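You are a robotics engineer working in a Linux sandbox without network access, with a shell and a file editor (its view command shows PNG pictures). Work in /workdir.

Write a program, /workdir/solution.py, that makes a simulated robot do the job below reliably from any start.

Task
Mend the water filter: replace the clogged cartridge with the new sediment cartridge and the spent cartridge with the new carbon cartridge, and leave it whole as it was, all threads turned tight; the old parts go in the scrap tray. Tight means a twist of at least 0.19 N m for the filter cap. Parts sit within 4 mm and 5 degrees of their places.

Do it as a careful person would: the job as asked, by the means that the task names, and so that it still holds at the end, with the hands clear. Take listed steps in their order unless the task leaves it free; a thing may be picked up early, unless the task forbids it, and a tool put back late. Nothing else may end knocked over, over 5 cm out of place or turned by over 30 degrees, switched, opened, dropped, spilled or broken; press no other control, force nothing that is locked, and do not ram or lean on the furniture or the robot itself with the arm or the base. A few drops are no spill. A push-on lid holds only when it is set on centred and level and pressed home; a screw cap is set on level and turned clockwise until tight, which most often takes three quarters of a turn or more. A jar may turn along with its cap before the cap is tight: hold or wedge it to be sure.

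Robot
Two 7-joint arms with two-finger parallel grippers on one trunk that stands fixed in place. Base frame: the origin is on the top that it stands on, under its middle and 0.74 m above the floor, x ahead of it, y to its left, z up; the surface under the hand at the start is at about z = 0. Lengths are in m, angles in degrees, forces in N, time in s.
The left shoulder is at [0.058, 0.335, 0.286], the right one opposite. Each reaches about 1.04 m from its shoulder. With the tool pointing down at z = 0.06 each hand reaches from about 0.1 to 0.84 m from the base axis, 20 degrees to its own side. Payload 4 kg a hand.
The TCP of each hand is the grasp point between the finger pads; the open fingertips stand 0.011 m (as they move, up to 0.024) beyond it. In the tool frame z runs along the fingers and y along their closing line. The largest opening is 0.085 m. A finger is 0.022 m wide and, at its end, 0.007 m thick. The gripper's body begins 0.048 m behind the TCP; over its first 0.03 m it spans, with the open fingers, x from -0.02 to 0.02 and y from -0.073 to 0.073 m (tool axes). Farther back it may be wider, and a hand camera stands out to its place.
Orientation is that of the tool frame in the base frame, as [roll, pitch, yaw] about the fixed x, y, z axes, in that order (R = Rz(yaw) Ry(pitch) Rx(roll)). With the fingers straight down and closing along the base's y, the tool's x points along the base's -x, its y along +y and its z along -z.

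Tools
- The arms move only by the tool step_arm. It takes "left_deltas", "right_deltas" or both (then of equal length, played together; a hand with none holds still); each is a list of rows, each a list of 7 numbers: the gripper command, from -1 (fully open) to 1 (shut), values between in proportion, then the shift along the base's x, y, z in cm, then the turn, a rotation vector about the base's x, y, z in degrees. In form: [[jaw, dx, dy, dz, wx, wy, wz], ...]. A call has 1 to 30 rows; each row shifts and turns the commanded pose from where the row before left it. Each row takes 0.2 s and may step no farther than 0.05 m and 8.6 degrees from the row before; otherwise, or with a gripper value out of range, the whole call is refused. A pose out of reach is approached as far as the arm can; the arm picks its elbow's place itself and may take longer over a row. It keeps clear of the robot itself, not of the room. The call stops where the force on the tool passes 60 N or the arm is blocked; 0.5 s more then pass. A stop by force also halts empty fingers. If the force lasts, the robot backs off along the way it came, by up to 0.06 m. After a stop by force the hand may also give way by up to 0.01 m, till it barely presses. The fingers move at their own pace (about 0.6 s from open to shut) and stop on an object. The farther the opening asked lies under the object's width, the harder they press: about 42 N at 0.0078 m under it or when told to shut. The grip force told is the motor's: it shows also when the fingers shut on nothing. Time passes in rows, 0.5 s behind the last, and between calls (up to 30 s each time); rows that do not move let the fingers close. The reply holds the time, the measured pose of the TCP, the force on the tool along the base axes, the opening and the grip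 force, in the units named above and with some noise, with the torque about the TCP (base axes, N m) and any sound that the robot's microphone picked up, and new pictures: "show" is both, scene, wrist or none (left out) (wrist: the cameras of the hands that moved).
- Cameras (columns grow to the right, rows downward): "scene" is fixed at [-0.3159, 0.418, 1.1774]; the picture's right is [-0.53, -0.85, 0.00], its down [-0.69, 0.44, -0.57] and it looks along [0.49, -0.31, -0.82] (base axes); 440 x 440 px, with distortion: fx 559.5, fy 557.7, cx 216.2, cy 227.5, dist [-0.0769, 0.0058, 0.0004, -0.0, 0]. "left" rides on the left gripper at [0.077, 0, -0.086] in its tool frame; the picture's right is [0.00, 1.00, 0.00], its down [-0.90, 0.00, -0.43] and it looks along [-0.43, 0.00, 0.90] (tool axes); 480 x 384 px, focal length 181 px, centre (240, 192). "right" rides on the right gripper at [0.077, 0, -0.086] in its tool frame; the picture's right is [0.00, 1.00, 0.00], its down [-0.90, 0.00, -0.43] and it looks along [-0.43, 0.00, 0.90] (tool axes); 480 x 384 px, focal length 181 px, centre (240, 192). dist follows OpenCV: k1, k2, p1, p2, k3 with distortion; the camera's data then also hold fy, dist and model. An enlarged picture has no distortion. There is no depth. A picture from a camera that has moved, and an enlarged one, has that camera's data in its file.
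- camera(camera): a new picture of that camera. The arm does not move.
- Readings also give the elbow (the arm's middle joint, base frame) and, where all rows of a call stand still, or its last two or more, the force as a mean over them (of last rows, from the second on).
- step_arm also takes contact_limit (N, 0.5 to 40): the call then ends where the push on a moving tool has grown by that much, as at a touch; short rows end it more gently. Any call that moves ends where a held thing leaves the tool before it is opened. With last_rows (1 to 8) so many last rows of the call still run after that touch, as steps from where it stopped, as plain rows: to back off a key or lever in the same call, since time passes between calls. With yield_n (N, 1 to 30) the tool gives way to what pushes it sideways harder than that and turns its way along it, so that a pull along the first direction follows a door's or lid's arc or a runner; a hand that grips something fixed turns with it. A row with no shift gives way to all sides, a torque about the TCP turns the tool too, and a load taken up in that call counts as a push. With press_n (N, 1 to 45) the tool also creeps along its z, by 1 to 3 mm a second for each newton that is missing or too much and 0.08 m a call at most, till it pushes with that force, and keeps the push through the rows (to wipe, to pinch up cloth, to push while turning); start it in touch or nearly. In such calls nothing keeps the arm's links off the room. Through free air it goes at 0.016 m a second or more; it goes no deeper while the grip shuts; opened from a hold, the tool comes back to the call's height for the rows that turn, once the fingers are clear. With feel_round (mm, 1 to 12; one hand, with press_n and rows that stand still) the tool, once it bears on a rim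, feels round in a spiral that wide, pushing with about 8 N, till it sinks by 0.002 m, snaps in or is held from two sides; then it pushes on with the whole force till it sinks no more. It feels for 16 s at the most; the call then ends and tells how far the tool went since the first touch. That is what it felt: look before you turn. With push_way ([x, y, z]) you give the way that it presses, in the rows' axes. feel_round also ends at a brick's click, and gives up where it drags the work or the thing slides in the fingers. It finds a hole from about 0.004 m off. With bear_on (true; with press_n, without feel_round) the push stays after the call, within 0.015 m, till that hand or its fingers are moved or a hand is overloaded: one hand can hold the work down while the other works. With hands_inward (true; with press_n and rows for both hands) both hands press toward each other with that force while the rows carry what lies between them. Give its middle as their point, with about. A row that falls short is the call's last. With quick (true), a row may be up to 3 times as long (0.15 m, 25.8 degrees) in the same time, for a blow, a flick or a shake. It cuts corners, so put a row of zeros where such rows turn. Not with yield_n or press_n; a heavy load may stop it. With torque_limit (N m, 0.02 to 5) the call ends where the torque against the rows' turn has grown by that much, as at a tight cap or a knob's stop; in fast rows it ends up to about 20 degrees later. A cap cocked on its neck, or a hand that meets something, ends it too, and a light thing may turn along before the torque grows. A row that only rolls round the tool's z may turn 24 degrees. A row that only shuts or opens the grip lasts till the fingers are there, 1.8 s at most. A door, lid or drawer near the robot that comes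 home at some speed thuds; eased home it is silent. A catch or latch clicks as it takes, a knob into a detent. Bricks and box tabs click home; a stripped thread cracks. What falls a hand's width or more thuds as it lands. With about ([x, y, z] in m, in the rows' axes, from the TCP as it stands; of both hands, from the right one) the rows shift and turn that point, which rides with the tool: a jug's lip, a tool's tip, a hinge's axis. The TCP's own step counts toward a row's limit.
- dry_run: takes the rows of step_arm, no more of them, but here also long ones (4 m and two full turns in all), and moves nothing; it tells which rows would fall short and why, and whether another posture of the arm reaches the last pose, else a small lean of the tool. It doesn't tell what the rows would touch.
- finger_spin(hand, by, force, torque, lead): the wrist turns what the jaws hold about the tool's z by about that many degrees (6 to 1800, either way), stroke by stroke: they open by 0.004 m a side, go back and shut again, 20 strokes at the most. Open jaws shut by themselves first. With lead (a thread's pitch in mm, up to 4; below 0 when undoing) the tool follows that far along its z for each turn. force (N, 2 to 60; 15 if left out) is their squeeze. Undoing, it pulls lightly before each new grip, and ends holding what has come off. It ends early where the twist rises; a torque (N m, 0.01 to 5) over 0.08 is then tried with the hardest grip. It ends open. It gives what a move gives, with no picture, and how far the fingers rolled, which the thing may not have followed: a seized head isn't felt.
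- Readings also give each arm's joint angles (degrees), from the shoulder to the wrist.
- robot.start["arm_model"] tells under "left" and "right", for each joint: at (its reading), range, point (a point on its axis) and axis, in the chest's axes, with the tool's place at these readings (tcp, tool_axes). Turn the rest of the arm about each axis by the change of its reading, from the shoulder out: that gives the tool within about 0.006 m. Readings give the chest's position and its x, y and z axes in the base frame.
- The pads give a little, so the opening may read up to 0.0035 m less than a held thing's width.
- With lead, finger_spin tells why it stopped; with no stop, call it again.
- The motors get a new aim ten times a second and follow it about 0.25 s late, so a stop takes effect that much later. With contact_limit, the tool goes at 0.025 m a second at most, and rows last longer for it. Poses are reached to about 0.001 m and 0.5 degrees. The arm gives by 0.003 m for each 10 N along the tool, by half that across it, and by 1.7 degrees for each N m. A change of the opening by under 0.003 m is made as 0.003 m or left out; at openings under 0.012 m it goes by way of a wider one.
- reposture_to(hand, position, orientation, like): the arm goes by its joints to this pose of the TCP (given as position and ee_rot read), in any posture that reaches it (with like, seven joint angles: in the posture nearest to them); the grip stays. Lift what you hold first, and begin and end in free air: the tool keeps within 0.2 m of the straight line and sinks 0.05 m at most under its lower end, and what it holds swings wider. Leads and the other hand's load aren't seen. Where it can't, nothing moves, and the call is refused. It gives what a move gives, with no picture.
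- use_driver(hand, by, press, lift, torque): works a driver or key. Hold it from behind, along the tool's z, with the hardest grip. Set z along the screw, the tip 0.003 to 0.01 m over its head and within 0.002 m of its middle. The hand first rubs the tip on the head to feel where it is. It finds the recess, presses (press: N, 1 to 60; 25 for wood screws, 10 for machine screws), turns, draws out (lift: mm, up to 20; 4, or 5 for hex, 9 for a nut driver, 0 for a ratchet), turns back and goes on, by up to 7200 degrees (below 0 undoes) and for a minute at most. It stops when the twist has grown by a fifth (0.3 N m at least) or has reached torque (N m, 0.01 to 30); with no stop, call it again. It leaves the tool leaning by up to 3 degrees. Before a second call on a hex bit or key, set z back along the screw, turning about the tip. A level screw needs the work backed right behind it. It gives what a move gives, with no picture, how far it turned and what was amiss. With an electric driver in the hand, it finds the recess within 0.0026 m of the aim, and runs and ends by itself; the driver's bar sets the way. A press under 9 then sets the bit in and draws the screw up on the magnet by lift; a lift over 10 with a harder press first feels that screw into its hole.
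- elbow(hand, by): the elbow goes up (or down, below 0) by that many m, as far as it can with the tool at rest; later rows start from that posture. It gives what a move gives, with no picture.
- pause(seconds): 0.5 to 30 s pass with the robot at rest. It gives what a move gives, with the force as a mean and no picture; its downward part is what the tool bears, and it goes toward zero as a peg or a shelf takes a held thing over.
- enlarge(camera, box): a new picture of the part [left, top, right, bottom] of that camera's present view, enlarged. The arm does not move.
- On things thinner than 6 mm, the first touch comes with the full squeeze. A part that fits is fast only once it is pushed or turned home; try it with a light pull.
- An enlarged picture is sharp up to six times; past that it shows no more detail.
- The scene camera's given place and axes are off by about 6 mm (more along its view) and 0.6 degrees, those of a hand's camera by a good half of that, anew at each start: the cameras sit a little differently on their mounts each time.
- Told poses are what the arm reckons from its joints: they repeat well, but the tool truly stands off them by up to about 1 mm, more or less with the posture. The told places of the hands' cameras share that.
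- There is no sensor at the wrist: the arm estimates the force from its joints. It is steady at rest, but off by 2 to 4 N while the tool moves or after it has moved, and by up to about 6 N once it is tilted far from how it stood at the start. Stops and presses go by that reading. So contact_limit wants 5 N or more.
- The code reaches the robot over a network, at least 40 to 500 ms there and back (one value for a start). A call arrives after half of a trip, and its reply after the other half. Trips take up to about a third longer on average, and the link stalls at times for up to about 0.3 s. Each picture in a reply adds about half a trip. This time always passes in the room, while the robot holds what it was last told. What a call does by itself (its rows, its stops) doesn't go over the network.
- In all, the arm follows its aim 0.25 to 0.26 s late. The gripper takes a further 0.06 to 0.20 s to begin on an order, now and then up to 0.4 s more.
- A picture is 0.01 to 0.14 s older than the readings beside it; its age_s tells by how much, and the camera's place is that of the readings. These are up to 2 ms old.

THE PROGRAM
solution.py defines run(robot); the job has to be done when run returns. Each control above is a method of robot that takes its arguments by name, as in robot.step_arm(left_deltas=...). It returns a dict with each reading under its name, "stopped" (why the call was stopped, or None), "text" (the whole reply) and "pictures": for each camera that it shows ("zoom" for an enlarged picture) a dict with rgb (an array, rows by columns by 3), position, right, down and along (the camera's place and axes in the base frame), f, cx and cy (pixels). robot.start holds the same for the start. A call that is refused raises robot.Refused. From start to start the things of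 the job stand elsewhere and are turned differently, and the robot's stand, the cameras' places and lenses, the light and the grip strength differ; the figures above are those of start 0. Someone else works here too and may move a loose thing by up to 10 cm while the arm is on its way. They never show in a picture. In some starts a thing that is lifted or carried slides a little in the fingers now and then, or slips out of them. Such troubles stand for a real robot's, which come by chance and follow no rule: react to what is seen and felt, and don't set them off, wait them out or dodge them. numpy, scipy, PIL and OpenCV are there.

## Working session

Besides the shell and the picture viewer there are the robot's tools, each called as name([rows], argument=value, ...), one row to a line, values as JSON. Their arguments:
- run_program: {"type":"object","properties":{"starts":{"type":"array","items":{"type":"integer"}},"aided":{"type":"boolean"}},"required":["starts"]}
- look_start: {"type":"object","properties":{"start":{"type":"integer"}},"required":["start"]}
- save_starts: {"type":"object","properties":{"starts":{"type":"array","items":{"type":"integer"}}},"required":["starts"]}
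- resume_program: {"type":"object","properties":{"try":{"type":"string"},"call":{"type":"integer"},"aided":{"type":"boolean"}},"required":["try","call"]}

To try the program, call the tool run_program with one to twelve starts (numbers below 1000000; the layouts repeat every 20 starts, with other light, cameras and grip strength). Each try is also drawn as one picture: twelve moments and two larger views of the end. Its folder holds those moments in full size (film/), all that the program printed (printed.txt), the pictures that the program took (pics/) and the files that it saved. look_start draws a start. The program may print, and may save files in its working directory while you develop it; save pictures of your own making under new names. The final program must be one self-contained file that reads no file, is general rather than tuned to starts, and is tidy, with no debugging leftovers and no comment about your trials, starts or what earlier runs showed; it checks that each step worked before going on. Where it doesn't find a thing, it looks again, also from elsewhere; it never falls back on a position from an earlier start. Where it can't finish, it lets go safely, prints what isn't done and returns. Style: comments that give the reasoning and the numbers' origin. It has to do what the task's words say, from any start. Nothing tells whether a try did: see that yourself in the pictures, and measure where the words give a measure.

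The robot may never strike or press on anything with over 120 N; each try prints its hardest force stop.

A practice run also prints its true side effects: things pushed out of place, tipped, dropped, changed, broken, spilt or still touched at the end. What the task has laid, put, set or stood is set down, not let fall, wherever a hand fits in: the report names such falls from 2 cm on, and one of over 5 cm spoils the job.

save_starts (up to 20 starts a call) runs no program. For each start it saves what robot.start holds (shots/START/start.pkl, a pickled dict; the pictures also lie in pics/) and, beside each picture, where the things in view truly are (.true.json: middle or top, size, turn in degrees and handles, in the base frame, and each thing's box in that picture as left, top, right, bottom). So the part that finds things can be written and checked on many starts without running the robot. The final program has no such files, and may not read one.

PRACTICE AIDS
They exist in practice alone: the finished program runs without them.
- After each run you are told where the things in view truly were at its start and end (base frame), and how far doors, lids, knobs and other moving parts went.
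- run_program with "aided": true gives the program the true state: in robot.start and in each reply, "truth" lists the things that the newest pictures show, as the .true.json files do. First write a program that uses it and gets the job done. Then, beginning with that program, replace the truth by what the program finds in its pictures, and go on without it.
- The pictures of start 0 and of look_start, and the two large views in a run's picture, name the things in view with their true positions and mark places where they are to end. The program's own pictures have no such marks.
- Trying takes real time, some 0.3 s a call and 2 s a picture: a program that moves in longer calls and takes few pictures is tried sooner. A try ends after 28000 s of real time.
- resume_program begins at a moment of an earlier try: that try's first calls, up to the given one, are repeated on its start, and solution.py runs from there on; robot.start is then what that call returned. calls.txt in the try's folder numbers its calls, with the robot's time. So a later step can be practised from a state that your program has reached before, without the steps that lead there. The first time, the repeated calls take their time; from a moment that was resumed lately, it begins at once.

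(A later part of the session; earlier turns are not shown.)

```bash
cd /workdir && cat src/a_vision.py
```

```text
"""Mends the water filter in the order of its leaflet: caps off, old cartridges out, new ones in, caps on.

The parts are all cylinders of known size. Each is found by its colours in a wide picture of a hand camera and then
measured by its edges in an enlarged one. Every step starts from where its part is seen to be, so a step that goes
wrong (a thing moved, slid or slipped) is simply taken again. Lengths are in m, angles in degrees, forces in N.
"""
from collections import namedtuple

import cv2
import numpy as np
from scipy.optimize import least_squares
from scipy.spatial.transform import Rotation

UP = np.array([0.0, 0.0, 1.0])

# Sizes of the product, measured in pictures. Heights are over the table.
CAP_RADIUS, CAP_LENGTH, CAP_BEVEL = 0.029, 0.046, 0.003
CARTRIDGE_RADIUS, CARTRIDGE_LENGTH, CARTRIDGE_BEVEL = 0.0195, 0.125, 0.0013
HOLE_RADIUS, END_PIECE = 0.0059, 0.008      # a cartridge's hole, and the length of its coloured ends
BEVEL_STEEPNESS = 4 / 3                     # a bevel's height over its width
PLATE_HALF, PLATE_TOP, PLATE_AHEAD = np.array([0.064, 0.114]), 0.031, 0.010
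HOUSINGS = np.array([[0, 0.058, 0], [0, -0.058, 0]])    # from their common middle
BORE_RADIUS, NECK_RADIUS, NECK_TOP = 0.0222, 0.0237, 0.135
COLLAR_RADIUS, COLLAR_TOP, COLLAR_HALF = 0.029, 0.123, 0.002
SEATED = 0.1005                             # middle of a cartridge on its seat
SEATED_TOP = SEATED + CARTRIDGE_LENGTH / 2
PITCH, THREAD_TURNS = 0.003, 3
CAP_HOME = COLLAR_TOP + CAP_LENGTH / 2      # middle of a cap that is screwed down
CAP_SET_ON = CAP_HOME + PITCH * THREAD_TURNS
TRAY_HALF, TRAY_RIM, TRAY_FLOOR = np.array([0.095, 0.100]), 0.035, 0.004
LEAFLET_HALF, LEAFLET_TOP, LEAFLET_SLOPE = np.array([0.097, 0.210]), 0.265, 1.6

# Colours as (red over green, blue over green, lightness), in logarithms and relative to the table's wood in the
# same picture: that takes out the light and the camera's cast.
COLOURS = {'wood': (0, 0, 0), 'white': (-0.19, 0.33, 0.15), 'grey': (-0.08, 0.27, -0.7), 'black': (-0.13, 0.29, -1.3),
           'blue': (-0.55, 0.77, -0.3), 'red': (0.76, 0.28, -0.35), 'green': (-1.0, -0.07, -0.3),
           'brown': (0.3, -0.16, -0.95), 'olive': (-0.36, 0.14, 0.0)}


# ---------------------------------------------------------------------------------------------------------- geometry

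def unit(vector):
    return vector / np.maximum(np.linalg.norm(vector, axis=-1, keepdims=True), 1e-9)


def dot(a, b):
    return np.sum(a * b, -1, keepdims=True)


def turn(vector):
    """The rotation matrix of a rotation vector."""
    return Rotation.from_rotvec(vector, degrees=True).as_matrix()


def swing(start, end):
    """The shortest rotation vector that turns one unit vector into another."""
    axis = np.cross(start, end)
    return unit(axis) * np.degrees(np.arctan2(np.linalg.norm(axis), start @ end))


def bearing(vector):
    return np.degrees(np.arctan2(vector[1], vector[0]))


def wrapped(angle):
    return (angle + 180) % 360 - 180


def at_height(point, z):
    return np.array([point[0], point[1], z])


def apart(a, b):
    """Distance as seen from above."""
    return np.linalg.norm(np.asarray(a)[..., :2] - np.asarray(b)[..., :2], axis=-1)


def grid(*ranges):
    """All combinations of the values, one to a row."""
    return np.stack(np.meshgrid(*ranges, indexing='ij'), -1).reshape(-1, len(ranges)).astype(float)


def span(half, step):
    """Values from -half to half, zero among them."""
    return np.linspace(-half, half, 2 * max(1, round(half / step)) + 1)


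def border(half, z):
    """Points round a level rectangle, about 2 cm apart."""
    return np.vstack([grid(span(half[0], 0.02), [-half[1], half[1]], [z]),
                      grid([-half[0], half[0]], span(half[1], 0.02), [z])])


def arc(centre, axis, first, radius, angles):
    """Points and tangents on circles; the angles are in radians from the direction `first`."""
    spoke = np.cos(angles) * first + np.sin(angles) * np.cross(axis, first)
    points = centre + radius * spoke
    return points, np.broadcast_to(np.cross(axis, spoke), points.shape)


def ring(centre, axis, radius, count):
    first = unit(np.cross(axis, [0.36, 0.48, 0.8]))      # any direction that is not a part's axis
    return arc(centre, axis, first, radius, np.linspace(0, 2 * np.pi, count, endpoint=False)[:, None])


def joined(curves):
    return tuple(np.concatenate(column, axis=-2) for column in zip(*curves))


def silhouette(eye, centre, axis, radius, half, count, bevels=(0, 0)):
    """Points and tangents round the outline that cylinders show to the eye. The bevels are those of top and foot."""
    height = dot(eye - centre, axis)
    across = eye - centre - height * axis
    graze = np.arccos(radius / np.maximum(np.linalg.norm(across, axis=-1, keepdims=True), 1.001 * radius))
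    share = np.linspace(-0.92, 0.92, count)[:, None]
    curves = []
    for end, bevel in zip((1, -1), bevels):
        # Where the end face shows, its far rim is the outline, otherwise its near rim.
        face_seen = end * height > half
        middle = centre + end * (half - BEVEL_STEEPNESS * bevel) * axis
        angles = np.where(face_seen, np.pi + share * (np.pi - graze), share * graze)
        points, tangents = arc(middle, axis, unit(across), radius, angles)
        spokes = (points - middle) / radius
        bevel_seen = dot(BEVEL_STEEPNESS * spokes + end * axis, eye - points) > 0
        curves.append((points + (bevel_seen != face_seen) * bevel * (BEVEL_STEEPNESS * end * axis - spokes), tangents))
    for side in (1, -1):
        points = arc(centre + share[::2] * half * axis, axis, unit(across), radius, side * graze)[0]
        curves.append((points, np.broadcast_to(axis, points.shape)))
    return joined(curves)


def gaps(spheres, columns):
    """How far each sphere (x, y, z, radius) is from the nearest upright column (x, y, radius, foot, top)."""
    beside = apart(spheres[:, None], columns) - columns[:, 2]
    above = spheres[:, None, 2] - columns[:, 4]
    return np.hypot(np.maximum(beside, 0), np.maximum(above, 0)).min(1) - spheres[:, 3]


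# ---------------------------------------------------------------------------------------------------------- pictures

class View:
    """One picture of a hand camera, with the place that it was taken from."""

    def __init__(self, picture, mount, opening):
        self.picture = picture
        self.rgb = cv2.GaussianBlur(picture['rgb'].astype(np.float32), (0, 0), 0.8)
        self.middle = np.array([picture['cx'], picture['cy']]) - 0.5     # pixels are counted by their middles
        self.told_axes = np.array([picture[key] for key in ('right', 'down', 'along')]).T
        # `mount` is the camera's own shift and turn from the place that is told.
        self.eye = picture['position'] + self.told_axes @ mount[:3]
        self.axes = self.told_axes @ turn(mount[3:])
        rows, columns = np.indices(self.rgb.shape[:2])
        right, down = (columns - self.middle[0]) / picture['f'], (rows - self.middle[1]) / picture['f']
        # The fingertips are 0.125 m off and show from a slope of 0.18 down, the palm from 0.71; 8 mm for the mount.
        self.past_hand = (down < 0.1) | (down < 0.64) & (np.abs(right) < (opening / 2 - 0.008) / 0.125)
        self.clear = self.past_hand.astype(np.uint8)
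        self.labels = None

    def project(self, points):
        local = (points - self.eye) @ self.axes
        return local[..., :2] / np.maximum(local[..., 2:], 0.01) * self.picture['f'] + self.middle

    def pixel_size(self, points):
        return max((points.reshape(-1, 3).mean(0) - self.eye) @ self.axes[:, 2], 0.01) / self.picture['f']

    def cover(self, columns, margin):
        """From now on, what these columns (x, y, radius, foot, top) hide counts as out of sight."""
        self.clear = self.past_hand.astype(np.uint8)
        spokes = ring(np.zeros(3), UP, 1, 16)[0] * (columns[:, None, 2:3] + margin)
        rims = np.hstack([columns[:, None, [0, 1, end]] + spokes for end in (3, 4)])
        for rim in np.round(self.project(rims)).astype(np.int32):
            cv2.fillConvexPoly(self.clear, cv2.convexHull(rim), 0)

    def sample(self, image, pixels):
        """The image's values at these pixels, and 1 where they are in sight."""
        height, width = self.clear.shape
        columns, rows = np.moveaxis(np.round(pixels).astype(int), -1, 0)
        inside = (columns >= 0) & (columns < width) & (rows >= 0) & (rows < height)
        index = np.clip(rows, 0, height - 1), np.clip(columns, 0, width - 1)
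        return image[index], self.clear[index] * inside

    def tints(self):
        """Every pixel's colour in the terms of COLOURS."""
        red, green, blue = np.moveaxis(self.rgb + 1, -1, 0)
        # Wide limits round the hue of the wood, which fills much of any wide picture.
        woody = (red > 1.15 * green) & (red < 1.65 * green) & (red > 1.5 * blue) & (red < 4 * blue) & (red > 50)
        wood = np.median(self.rgb[woody] if woody.any() else self.rgb.reshape(-1, 3), axis=0)
        red, green, blue = np.moveaxis(np.log((self.rgb + 8) / (wood + 8)), -1, 0)   # 8 calms the grain in the dark
        return np.stack([red - green, blue - green, (red + green + blue) / 3], -1)

    def share(self, colours, points):
        """For each set of points: the share of those in sight that has one of the colours, and the share in sight."""
        if self.labels is None:
            # Shadows change the lightness, so it counts less than the hue.
            misses = (self.tints()[..., None, :] - np.array(list(COLOURS.values()))) * [1, 1, 0.3]
            self.labels = np.sum(misses ** 2, -1).argmin(-1)
        labels, seen = self.sample(self.labels, self.project(points))
        hits = np.array([name in colours for name in COLOURS])[labels] * seen
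        return hits.sum(-1) / np.maximum(seen.sum(-1), 1), seen.mean(-1)

    def normals(self, points, tangents):
        return unit(self.project(points + 1e-4 * tangents) - self.project(points))[..., ::-1] * [1, -1]

    def sharpest(self, points, tangents):
        """Which of these outlines have the clearest change across them, judged over three widths."""
        pixels, normals, best = self.project(points), self.normals(points, tangents), set()
        for width in (0.0005, 0.0012, 0.0025):
            step = normals * max(1.5, width / self.pixel_size(points))
            inner, inner_seen = self.sample(self.rgb, pixels - step)
            outer, outer_seen = self.sample(self.rgb, pixels + step)
            change = np.linalg.norm(outer - inner, axis=-1) / (np.linalg.norm(outer + inner, axis=-1) / 2 + 20)
            # Strong edges count no more than fair ones, and a hidden point as a faint one.
            best.add(np.where(inner_seen & outer_seen, np.tanh(change / 0.12), 0.25).mean(-1).argmax())
        return sorted(best)

    def edges(self, points, tangents, reach):
        """The sharpest edge within reach of each point: its pixel, its normal and a weight (0 if hidden or faint)."""
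        pixels, normals = self.project(points), self.normals(points, tangents)
        steps = span(max(2.0, reach / self.pixel_size(points)) + 1.5, 0.5)
        line = (pixels[:, None] + steps[:, None] * normals[:, None]).astype(np.float32)
        profile = cv2.remap(self.rgb, line[..., 0], line[..., 1], cv2.INTER_LINEAR, borderMode=cv2.BORDER_REPLICATE)
        slope = np.linalg.norm(profile[:, 4:] - profile[:, :-4], axis=-1)
        peak = slope[:, 1:-1].argmax(1) + 1
        before, best, after = (slope[np.arange(len(peak)), peak + shift] for shift in (-1, 0, 1))
        between = np.clip((before - after) / 2 / np.minimum(before - 2 * best + after, -1e-6), -1, 1)
        found = pixels + (steps[peak + 2] + between * (steps[1] - steps[0]))[:, None] * normals
        # The grain alone makes slopes of up to about 3 grey levels.
        return found, normals, np.clip((best - 3) / 8, 0, 1) * self.sample(self.rgb, pixels)[1]

    def fit(self, outline, centres, axes, shift, tilt=0.0):
        """Lays outline(eye, centre, axis) on the picture's edges. It starts from the likeliest of the given poses,
        from which it may be off by about `shift` (along x, y and z) and `tilt`.

        Returns the share of the outline in sight that has an edge right under it, the centre and the axis."""
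        centres, axes = np.broadcast_arrays(centres, axes)
        spread = np.array([*shift, tilt, tilt, tilt])
        size = self.pixel_size(centres)
        noise = max(0.0002 / size, 0.6)     # in pixels: the sizes are known to 0.2 mm, an edge to 0.6 pixels

        def settle(start):
            def pose(numbers):
                return centres[start] + (numbers * spread)[:3], turn((numbers * spread)[3:]) @ axes[start]

            def misses(numbers):
                return dot(self.project(outline(self.eye, *pose(numbers))[0]) - found, normals)[:, 0] / noise

            numbers = np.zeros(6)
            for reach in (0.002, 0.0012, 0.0007, 0.0004):
                found, normals, weights = self.edges(*outline(self.eye, *pose(numbers)), reach)
                # An edge far off the outline belongs to something else; arcsinh lets it count less.
                numbers = least_squares(lambda x: np.append(weights * np.arcsinh(misses(x)), x), numbers, max_nfev=8).x
            points, tangents = outline(self.eye, *pose(numbers))
            found, normals, weights = self.edges(points, tangents, max(0.0012, 4 * size))
            seen = max(self.sample(self.rgb, self.project(points))[1].sum(), len(points) / 3)
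            return np.sum((np.abs(misses(numbers)) < 2.5) & (weights > 0.2)) / seen, *pose(numbers)

        starts = self.sharpest(*outline(self.eye, centres[:, None], axes[:, None]))
        return max(map(settle, starts), key=lambda result: result[0])


# ------------------------------------------------------------------------------------------------------------ things

class Part:
    """A cap or a cartridge. Its axis points to its top, which is a cap's closed end."""

    def __init__(self, name, colours, housing=None):
        self.name, self.colours, self.housing = name, colours, housing
        self.is_cap = name.endswith('cap')
        self.radius = CAP_RADIUS if self.is_cap else CARTRIDGE_RADIUS
        self.half = (CAP_LENGTH if self.is_cap else CARTRIDGE_LENGTH) / 2
        self.centre, self.axis = None, UP
        self.lost = True        # then `centre` is only where it was last

    def top_outline(self, eye, centre, axis):
        """The edges at its top: a cap's face or a cartridge's hole, and the band round that end."""
        if self.is_cap:
            inner, band, bevel = CAP_RADIUS - CAP_BEVEL, BEVEL_STEEPNESS * CAP_BEVEL, CAP_BEVEL
        else:
            inner, band, bevel = HOLE_RADIUS, END_PIECE, CARTRIDGE_BEVEL
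            axis = axis * np.sign(dot(eye - centre, axis))     # both ends are alike: take the nearer
        band_centre = centre + (self.half - band / 2) * axis
        return joined([ring(centre + self.half * axis, axis, inner, 32),
                       silhouette(eye, band_centre, axis, self.radius, band / 2, 15, (bevel, 0))])

    def outline(self, eye, centre, axis):
        bevels = (CAP_BEVEL, 0) if self.is_cap else (CARTRIDGE_BEVEL, CARTRIDGE_BEVEL)
        return joined([self.top_outline(eye, centre, axis),
                       silhouette(eye, centre, axis, self.radius, self.half, 21, bevels)])

    def likeness(self, view, centres, axes, margin=0.005):
        """How well each pose has the part's colours just inside its outline and none just outside: up to 1, and
        nan where too little of it is in sight."""
        def share(change):
            return view.share(self.colours, silhouette(view.eye, centres[..., None, :], axes[..., None, :],
                                                       self.radius + change, self.half + change, 9)[0])
        (core, seen), (inside, _), (outside, seen_outside) = share(-self.radius / 2), share(-margin), share(margin)
        return np.where((seen > 0.55) & (seen_outside > 0.4), (core + inside) / 2 - outside, np.nan)

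    def search(self, view, centres, axes):
        """The best of these poses by its colours, improved nearby: (likeness, centre, axis)."""
        centres, axes = np.broadcast_arrays(centres, axes)
        spine = centres[:, None] + self.half * np.array([[0.6], [0], [-0.6]]) * axes[:, None]
        likely = view.share(self.colours, spine)[0] > 0.5
        if not likely.any():
            return 0, centres[0], axes[0]
        centres, axes = centres[likely], axes[likely]
        best = np.nan_to_num(self.likeness(view, centres, axes, 0.006)).argmax()
        steps = grid(span(0.008, 0.002), span(0.008, 0.002), [0] if axes[best, 2] > 0.99 else span(9, 3))
        centres, axes = centres[best] + steps * [1, 1, 0], turn(steps * UP) @ axes[best]
        best = np.nan_to_num(self.likeness(view, centres, axes, 0.002)).argmax()
        return np.nan_to_num(self.likeness(view, centres[best], axes[best])), centres[best], axes[best]

    def columns(self):
        """The room that it takes, slice by slice."""
        count = 3 if self.is_cap else 7
        rise = self.half / count * abs(self.axis[2]) + self.radius * np.linalg.norm(self.axis[:2])
        middles = self.centre + np.outer(np.linspace(-1, 1, count) * self.half * (1 - 1 / count), self.axis)
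        return np.array([[x, y, self.radius, z - rise, z + rise] for x, y, z in middles])


def mouth_outline(eye, foot, axis):
    """The edges at the top of an open housing."""
    return joined([ring(foot + NECK_TOP * axis, axis, BORE_RADIUS, 32),
                   ring(foot + NECK_TOP * axis, axis, NECK_RADIUS, 32),
                   silhouette(eye, foot + (COLLAR_TOP - COLLAR_HALF) * axis, axis, COLLAR_RADIUS, COLLAR_HALF, 17)])


class Fixture:
    """The filter, the tray or the leaflet: something that stands on the table at a pose (x, y, yaw).

    `shape` is the room that it takes, as columns. `inside` are points that show its colours, `outside` points
    beside it that do not. `turns` are the yaws at which it is looked for at first."""

    def __init__(self, name, colours, shape, inside, outside, turns):
        self.name, self.colours, self.shape, self.turns = name, colours, shape, turns
        self.inside, self.outside = inside, outside
        self.pose = None

    def placed(self, points, poses=None):
        """Its own points in the base frame, for its present pose or for each of the given ones."""
        poses = self.pose if poses is None else poses
        return points @ np.swapaxes(turn(poses * UP), -1, -2) + (poses * [1, 1, 0])[..., None, :]

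    def own(self, points):
        """Points of the base frame in its own."""
        return (points - at_height(self.pose, 0)) @ turn(self.pose * UP)

    def likeness(self, view, poses):
        inside, seen = view.share(self.colours, self.placed(self.inside, poses))
        outside, seen_outside = view.share(self.colours, self.placed(self.outside, poses))
        return np.where((seen > 0.6) & (seen_outside > 0.6), inside - outside, np.nan)

    def search(self, view, poses):
        """The best of these poses by its colours, improved nearby: (likeness, pose)."""
        pose = poses[np.nan_to_num(self.likeness(view, poses)).argmax()]
        poses = pose + grid(span(0.024, 0.003), span(0.024, 0.003), span(8, 2))
        scores = np.nan_to_num(self.likeness(view, poses))
        return scores.max(), poses[scores >= scores.max() - 0.02].mean(0)

    def columns(self):
        return np.column_stack([self.placed(self.shape[:, :3] * [1, 1, 0])[:, :2], self.shape[:, 2:]])


def slab(half, top):
    """Columns that fill a rectangle."""
    return grid(span(half[0] - 0.01, 0.02), span(half[1] - 0.01, 0.02), [0.014], [0], [top])


def make_filter():
    """Its origin lies between the housings; x points to the tap and y to the inlet."""
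    ahead = np.array([PLATE_AHEAD, 0, 0])
    housings = grid([0], HOUSINGS[:, 1], [COLLAR_RADIUS], [0], [CAP_SET_ON + CAP_LENGTH / 2])
    tap = grid([0.056, 0.075, 0.095, 0.112], [0], [0.012], [0], [0.115])
    inlet = [[PLATE_AHEAD, 0.125, 0.012, 0, 0.025]]
    shape = np.vstack([slab(PLATE_HALF, PLATE_TOP) + [*ahead, 0, 0], housings, tap, inlet])
    return Fixture('filter', ('white', 'blue'), shape, border(PLATE_HALF - 0.008, PLATE_TOP) + ahead,
                   border(PLATE_HALF + 0.016, PLATE_TOP / 2) + ahead, range(-90, 90, 10))


def make_tray():
    rim = np.array([[x, y, 0.008, 0, TRAY_RIM] for x, y, _ in border(TRAY_HALF - 0.003, 0)])
    return Fixture('tray', ('red',), rim, border(TRAY_HALF - 0.010, TRAY_RIM), border(TRAY_HALF + 0.016, TRAY_RIM / 2),
                   range(-40, 50, 10))


def make_leaflet():
    """It faces along its own -x and leans back from its foot."""
    def face(depths, ys):
        return np.array([[depth - LEAFLET_HALF[0], y, max(0, depth) * LEAFLET_SLOPE] for depth, y in grid(depths, ys)])
    shape = slab(LEAFLET_HALF, 0)
    shape[:, 4] = np.minimum((shape[:, 0] + LEAFLET_HALF[0] + 0.01) * LEAFLET_SLOPE, LEAFLET_TOP)
    depths, width = np.linspace(0.01, 0.09, 8), LEAFLET_HALF[1]
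    inside = np.vstack([face([0.01], span(width - 0.01, 0.02)), face(depths, [0.01 - width, width - 0.01])])
    outside = np.vstack([face([-0.012], span(width, 0.02)), face(depths, [-0.015 - width, width + 0.015])])
    return Fixture('leaflet', ('white',), shape, inside, outside, range(-60, 70, 10))
```

```bash
cd /workdir && cat src/b_arm.py && cat dev/rec.py dev/data.py dev/mont.py
```

```text
# -------------------------------------------------------------------------------------------------------------- arms

WIDE_OPEN = 0.085
FINGER_REACH = 0.0255       # how far under the TCP the shut fingers' corners come, at any lean up to 45 degrees
UPPER_ARM, FOREARM, HAND = 0.4208, 0.3146, 0.3095       # from the arm model: shoulder, elbow, wrist, TCP
FINGERS_DOWN = np.diag([1.0, -1.0, -1.0])               # the camera is then on the side of +x

Pose = namedtuple('Pose', 'position axes')


class Trouble(Exception):
    """A step has not gone as it should."""


def raised(pose, by):
    return Pose(pose.position + by * UP, pose.axes)


def tool_axes(yaw, lean=0):
    """Fingers down, with the camera toward `yaw`. A lean tips the wrist toward the camera's side."""
    return turn(yaw * UP) @ turn([0, lean, 0]) @ FINGERS_DOWN


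def yaw_and_lean(axes):
    """Splits tool axes into a yaw and a rotation vector that is applied before it."""
    lean = swing(-UP, axes[:, 2])
    yaw = bearing(turn(-lean) @ axes[:, 0])
    return yaw, turn(-yaw * UP) @ lean


def hand_spheres(pose, opening):
    """The hand as spheres (x, y, z, radius); the first two are the fingertips."""
    half = opening / 2
    pairs = [(0, half + 0.004, 0.010, 0.013), (0, half + 0.012, -0.015, 0.016), (0, 0.036 + half / 2.5, -0.048, 0.022),
             (0, 0.048, -0.072, 0.025), (0.083, 0.024, -0.098, 0.028)]
    spheres = np.array([(x, side * y, z, radius) for x, y, z, radius in pairs for side in (1, -1)]
                       + [(0.045, 0, -0.115, 0.03), (0, 0, -0.085, 0.04)]
                       + [(0, 0, -z, 0.048) for z in np.arange(0.13, HAND + 0.02, 0.045)])
    return np.column_stack([pose.position + spheres[:, :3] @ pose.axes.T, spheres[:, 3]])


class Arm:
    """One arm with its hand and camera.

    The rows of a call are steps from the commanded pose, which is not told, so it is kept here as `aim`."""

    def __init__(self, robot, side):
        self.robot, self.side = robot, side
        self.sign = 1 if side == 'left' else -1
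        self.shoulder = np.array([0.058, 0.335 * self.sign, 0.286])
        self.mount, self.calibrated = np.zeros(6), False
        self.asked_opening = WIDE_OPEN
        self.held, self.grip = None, None       # the part in the hand, and its (centre, axis) in the tool's frame
        self.note(robot.start)
        self.aim = self.pose

    def note(self, reply):
        axes = Rotation.from_euler('xyz', reply[self.side + '_ee_rot'], degrees=True).as_matrix()
        self.pose = Pose(np.array(reply[self.side + '_position']), axes)
        self.opening = reply[self.side + '_opening']
        self.wrist_roll = -self.sign * reply[self.side + '_joint angles'][6]
        if self.held:
            part = self.held
            part.centre, part.axis = self.pose.position + axes @ self.grip[0], axes @ self.grip[1]
            if not self.grips(part) or 'left the tool' in (reply['stopped'] or ''):
                self.held, self.aim, part.lost = None, self.pose, True
                raise Trouble(f'the {part.name} slipped out of the fingers')

    def grips(self, part):
        return abs(self.opening + 0.001 - 2 * part.radius) < 0.004     # the pads give by up to 3.5 mm

    def hold(self, part):
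        """Takes it that the part rides with the hand from its present place on."""
        self.held = part
        self.grip = (part.centre - self.pose.position) @ self.pose.axes, part.axis @ self.pose.axes

    def placing(self, centre, axes):
        """The pose with these axes that has the held part's middle at `centre`."""
        return Pose(centre - axes @ self.grip[0], axes)

    def righted(self):
        """The axes nearest to the present ones that have the held part upright."""
        return turn(swing(self.aim.axes @ self.grip[1], UP)) @ self.aim.axes

    # What it can reach

    def posture(self, pose):
        """With the elbow up: how far the wrist is from the shoulder, how far it is bent and how far it is rolled."""
        reach = pose.position - HAND * pose.axes[:, 2] - self.shoulder
        distance, way = np.linalg.norm(reach), unit(reach)
        along = (UPPER_ARM ** 2 - FOREARM ** 2 + distance ** 2) / (2 * distance)
        elbow = along * way + np.sqrt(max(UPPER_ARM ** 2 - along ** 2, 0)) * unit(UP - way[2] * way)
        forearm = unit(reach - elbow) @ pose.axes
        return distance, np.degrees(np.arccos(forearm[2])), bearing(forearm)

    def reaches(self, pose):
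        """The joints allow 0.243 to 0.735 m, a bend of 117 and a roll of 175. The rest is margin, also because the
        arm sets its elbow as it likes. A wrist right over the shoulder would swing the whole arm round."""
        distance, bend, roll = self.posture(pose)
        beside = apart(pose.position - HAND * pose.axes[:, 2], self.shoulder)
        return 0.26 < distance < 0.705 and 15 < bend < 110 and abs(roll) < 125 and beside > 0.15

    def path(self, goal, step):
        """Poses from the aim to the goal. The wrist goes round the shoulder and rolls the way that its joint allows."""
        ends = self.aim, goal
        (yaw, lean), (last_yaw, last_lean) = (yaw_and_lean(end.axes) for end in ends)
        first, last = (end.position - HAND * end.axes[:, 2] - self.shoulder for end in ends)

        def poses(yaw_change, count):
            for share in np.linspace(0, 1, count + 1):
                axes = turn((yaw + share * yaw_change) * UP) @ turn(lean + share * (last_lean - lean)) @ FINGERS_DOWN
                radius = (1 - share) * np.hypot(*first[:2]) + share * np.hypot(*last[:2])
                heading = bearing(first) + share * wrapped(bearing(last) - bearing(first))
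                wrist = self.shoulder + turn(heading * UP) @ [radius, 0, 0]
                height = (1 - share) * self.aim.position[2] + share * goal.position[2]
                yield Pose(at_height(wrist + HAND * axes[:, 2], height), axes)

        def last_roll(yaw_change):
            rolls = np.unwrap([self.posture(pose)[2] for pose in poses(yaw_change, 16)], period=360)
            return abs(rolls[-1] + 360 * round((self.wrist_roll - rolls[0]) / 360))

        change = wrapped(last_yaw - yaw)
        if abs(change) > 10 or apart(*(end.position for end in ends)) > 0.05:
            change = min((change, change - 360, change + 360), key=last_roll)
        fine = np.array(self.rows(list(poses(change, 16))))
        # A row may turn 8.6 degrees.
        need = max(np.linalg.norm(fine[:, 1:4], axis=1).max() / 100 / step, np.linalg.norm(fine[:, 4:], axis=1).max() / 8)
        return list(poses(change, max(1, int(np.ceil(16 * need)))))

    # Moving

    def rows(self, poses):
        jaw = 1 - 2 * self.asked_opening / WIDE_OPEN
        return [[jaw, *(100 * (to.position - at.position)).tolist(),
                 *Rotation.from_matrix(to.axes @ at.axes.T).as_rotvec(degrees=True).tolist()]
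                for at, to in zip(poses, poses[1:])]

    def follow(self, poses, **options):
        """Goes from the first pose, which is the aim, through the others. Returns why it was stopped, or None."""
        for first in range(0, len(poses) - 1, 30):
            piece = poses[first:first + 31]
            reply = self.robot.step_arm(**{self.side + '_deltas': self.rows(piece)}, **options)
            self.aim = piece[-1]
            self.note(reply)
            stopped = reply['stopped']
            if stopped and 'on the row' not in stopped:
                self.aim = self.pose
            elif stopped or 'press_n' in options:
                # A touch and a press change only the height; the arm gives 0.3 mm for each newton.
                height = self.pose.position[2] - 0.0003 * options.get('press_n', 0)
                self.aim = Pose(at_height(self.aim.position, height), self.aim.axes)
            if stopped:
                return stopped
        return None

    def arrived(self, goal):
        return (np.linalg.norm(self.pose.position - goal.position) < 0.004
                and np.linalg.norm(self.pose.axes - goal.axes) < 0.05)      # about 2 degrees

    def move(self, goal, step=0.03):
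        """Through free air. A row that is out of reach falls short without a stop, so the arrival is checked."""
        for _ in range(2):
            poses = self.path(goal, step)
            stopped = self.follow(poses + poses[-1:])       # a row at rest lets it settle
            if stopped:
                raise Trouble(f'the {self.side} arm was stopped: {stopped}')
            # In free air the reading is the aim but for the joints' friction, which is under a millimetre.
            offset = self.pose.position - self.aim.position
            if np.linalg.norm(offset) < 0.0015 and self.arrived(goal):
                self.aim = Pose(self.aim.position + 0.3 * offset, self.aim.axes)
                return
            self.aim = self.pose
        if not self.arrived(goal):
            raise Trouble(f'the {self.side} arm did not reach its goal')

    def feel(self, distance, limit=6, step=0.004):
        """Goes slowly up or down till it is held back. Tells whether it was. A limit under 5 N trips by itself."""
        goal = raised(self.aim, distance)
        count = int(np.ceil(abs(distance) / step))
        stopped = self.follow([raised(self.aim, by) for by in np.linspace(0, distance, count + 1)], contact_limit=limit)
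        if not stopped and not self.arrived(goal):
            self.aim = self.pose
            raise Trouble(f'the {self.side} arm did not reach its goal')
        return bool(stopped)

    def roll(self, angle, pitch=0.0, **options):
        """Turns the upright tool anticlockwise as seen from above, rising by `pitch` a turn. A row may roll 24."""
        count = int(np.ceil(abs(angle) / 23.5))
        return self.follow([Pose(self.aim.position + pitch * by / 360 * UP, turn(by * UP) @ self.aim.axes)
                            for by in np.linspace(0, angle, count + 1)], **options)

    def open_to(self, opening):
        """0 is the full squeeze."""
        self.asked_opening = min(opening, WIDE_OPEN)
        self.follow([self.aim, self.aim])

    def command(self, name, **arguments):
        """One of the controls that move the arm by themselves."""
        reply = getattr(self.robot, name)(hand=self.side, **arguments)
        self.note(reply)
        self.aim = self.pose
        return reply

    # Looking

    def view(self):
        return View(self.robot.camera(camera=self.side)['pictures'][self.side], self.mount, self.opening)

    def enlarge(self, wide, points):
        """An enlarged picture round these points of the present wide one, or None if they are mostly out of it."""
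        pixels = wide.project(points)
        if wide.sample(wide.rgb, pixels)[0].size == 0 or np.mean(np.all((pixels > 0) & (pixels < [480, 384]), 1)) < 0.7:
            return None
        low, high = pixels.min(0), pixels.max(0)
        # The box has the picture's shape, 5 to 4; it gains nothing under a sixth of its size.
        half = np.array([5, 4]) * int(np.clip(np.ceil(np.max((high - low) / 2 / [5, 4])), 8, 48))
        middle = np.clip(np.round((low + high) / 2), half, [480, 384] - half).astype(int)
        reply = self.robot.enlarge(camera=self.side, box=[*(middle - half).tolist(), *(middle + half).tolist()])
        return View(reply['pictures']['zoom'], self.mount, self.opening)


import pickle as _pk, cv2 as _cv
class Rec:
    """development only: logs every picture with truth and readings"""
    def __init__(s,robot):
        s.r=robot; s.start=robot.start; s.Refused=robot.Refused; s.tag='start'; s.n=0; s.last=robot.start
        s.f=open('log.pkl','wb'); s.put(robot.start,'start')
    def put(s,r,name):
        if 'left_position' in r: s.last=r
        for k,p in r.get('pictures',{}).items():
            q=dict(p); q['rgb']=None; 
            q['png']=_cv.imencode('.webp',p['rgb'][...,::-1],[_cv.IMWRITE_WEBP_QUALITY,101])[1]
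            _pk.dump(dict(n=s.n,tag=s.tag,cam=k if k!='zoom' else s.cam,zoom=k=='zoom',pic=q,truth=r.get('truth'),read={a:b for a,b in s.last.items() if a not in('pictures','text','truth','arm_model')}),s.f)
        s.f.flush()
    def __getattr__(s,name):
        def f(**kw):
            s.cam=kw.get('camera'); r=getattr(s.r,name)(**kw); s.n+=1; s.put(r,name); return r
        return f
import pickle,cv2,numpy as np,glob
def load(run):
    out=[]
    with open(f'/workdir/runs/{run}/log.pkl','rb') as f:
        while True:
            try: e=pickle.load(f)
            except EOFError: break
            e['run']=run; out.append(e)
    return out
def pic(e):
    p=dict(e['pic']); p['rgb']=cv2.imdecode(p.pop('png'),1)[...,::-1].copy(); return p
def bgr(e): return cv2.imdecode(e['pic']['png'],1)
def things(e,name): return [t for t in e['truth'] or [] if t['name']==name and 'centre' in t]
import sys,cv2,numpy as np,glob
def mont(fs,cols=3,w=480,out='/tmp/a.png',label=True):
    ims=[]
    for f in fs:
        im=cv2.imread(f) if isinstance(f,str) else f.copy()
        h=int(w*0.8); s=min(w/im.shape[1],h/im.shape[0]); im=cv2.resize(im,None,fx=s,fy=s,interpolation=cv2.INTER_AREA if s<1 else cv2.INTER_CUBIC)
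        c=np.zeros((h,w,3),np.uint8); c[:im.shape[0],:im.shape[1]]=im[:h,:w]
        if label and isinstance(f,str): cv2.putText(c,'/'.join(x for x in f.split('/') if x not in('runs','pics'))[-34:],(2,12),0,0.42,(0,255,255),1)
        ims.append(c)
    while len(ims)%cols: ims.append(ims[0]*0)
    cv2.imwrite(out,np.vstack([np.hstack(ims[i:i+cols]) for i in range(0,len(ims),cols)]))
if __name__=='__main__':
    mont(sys.argv[3:],int(sys.argv[1]),int(sys.argv[2]))
```

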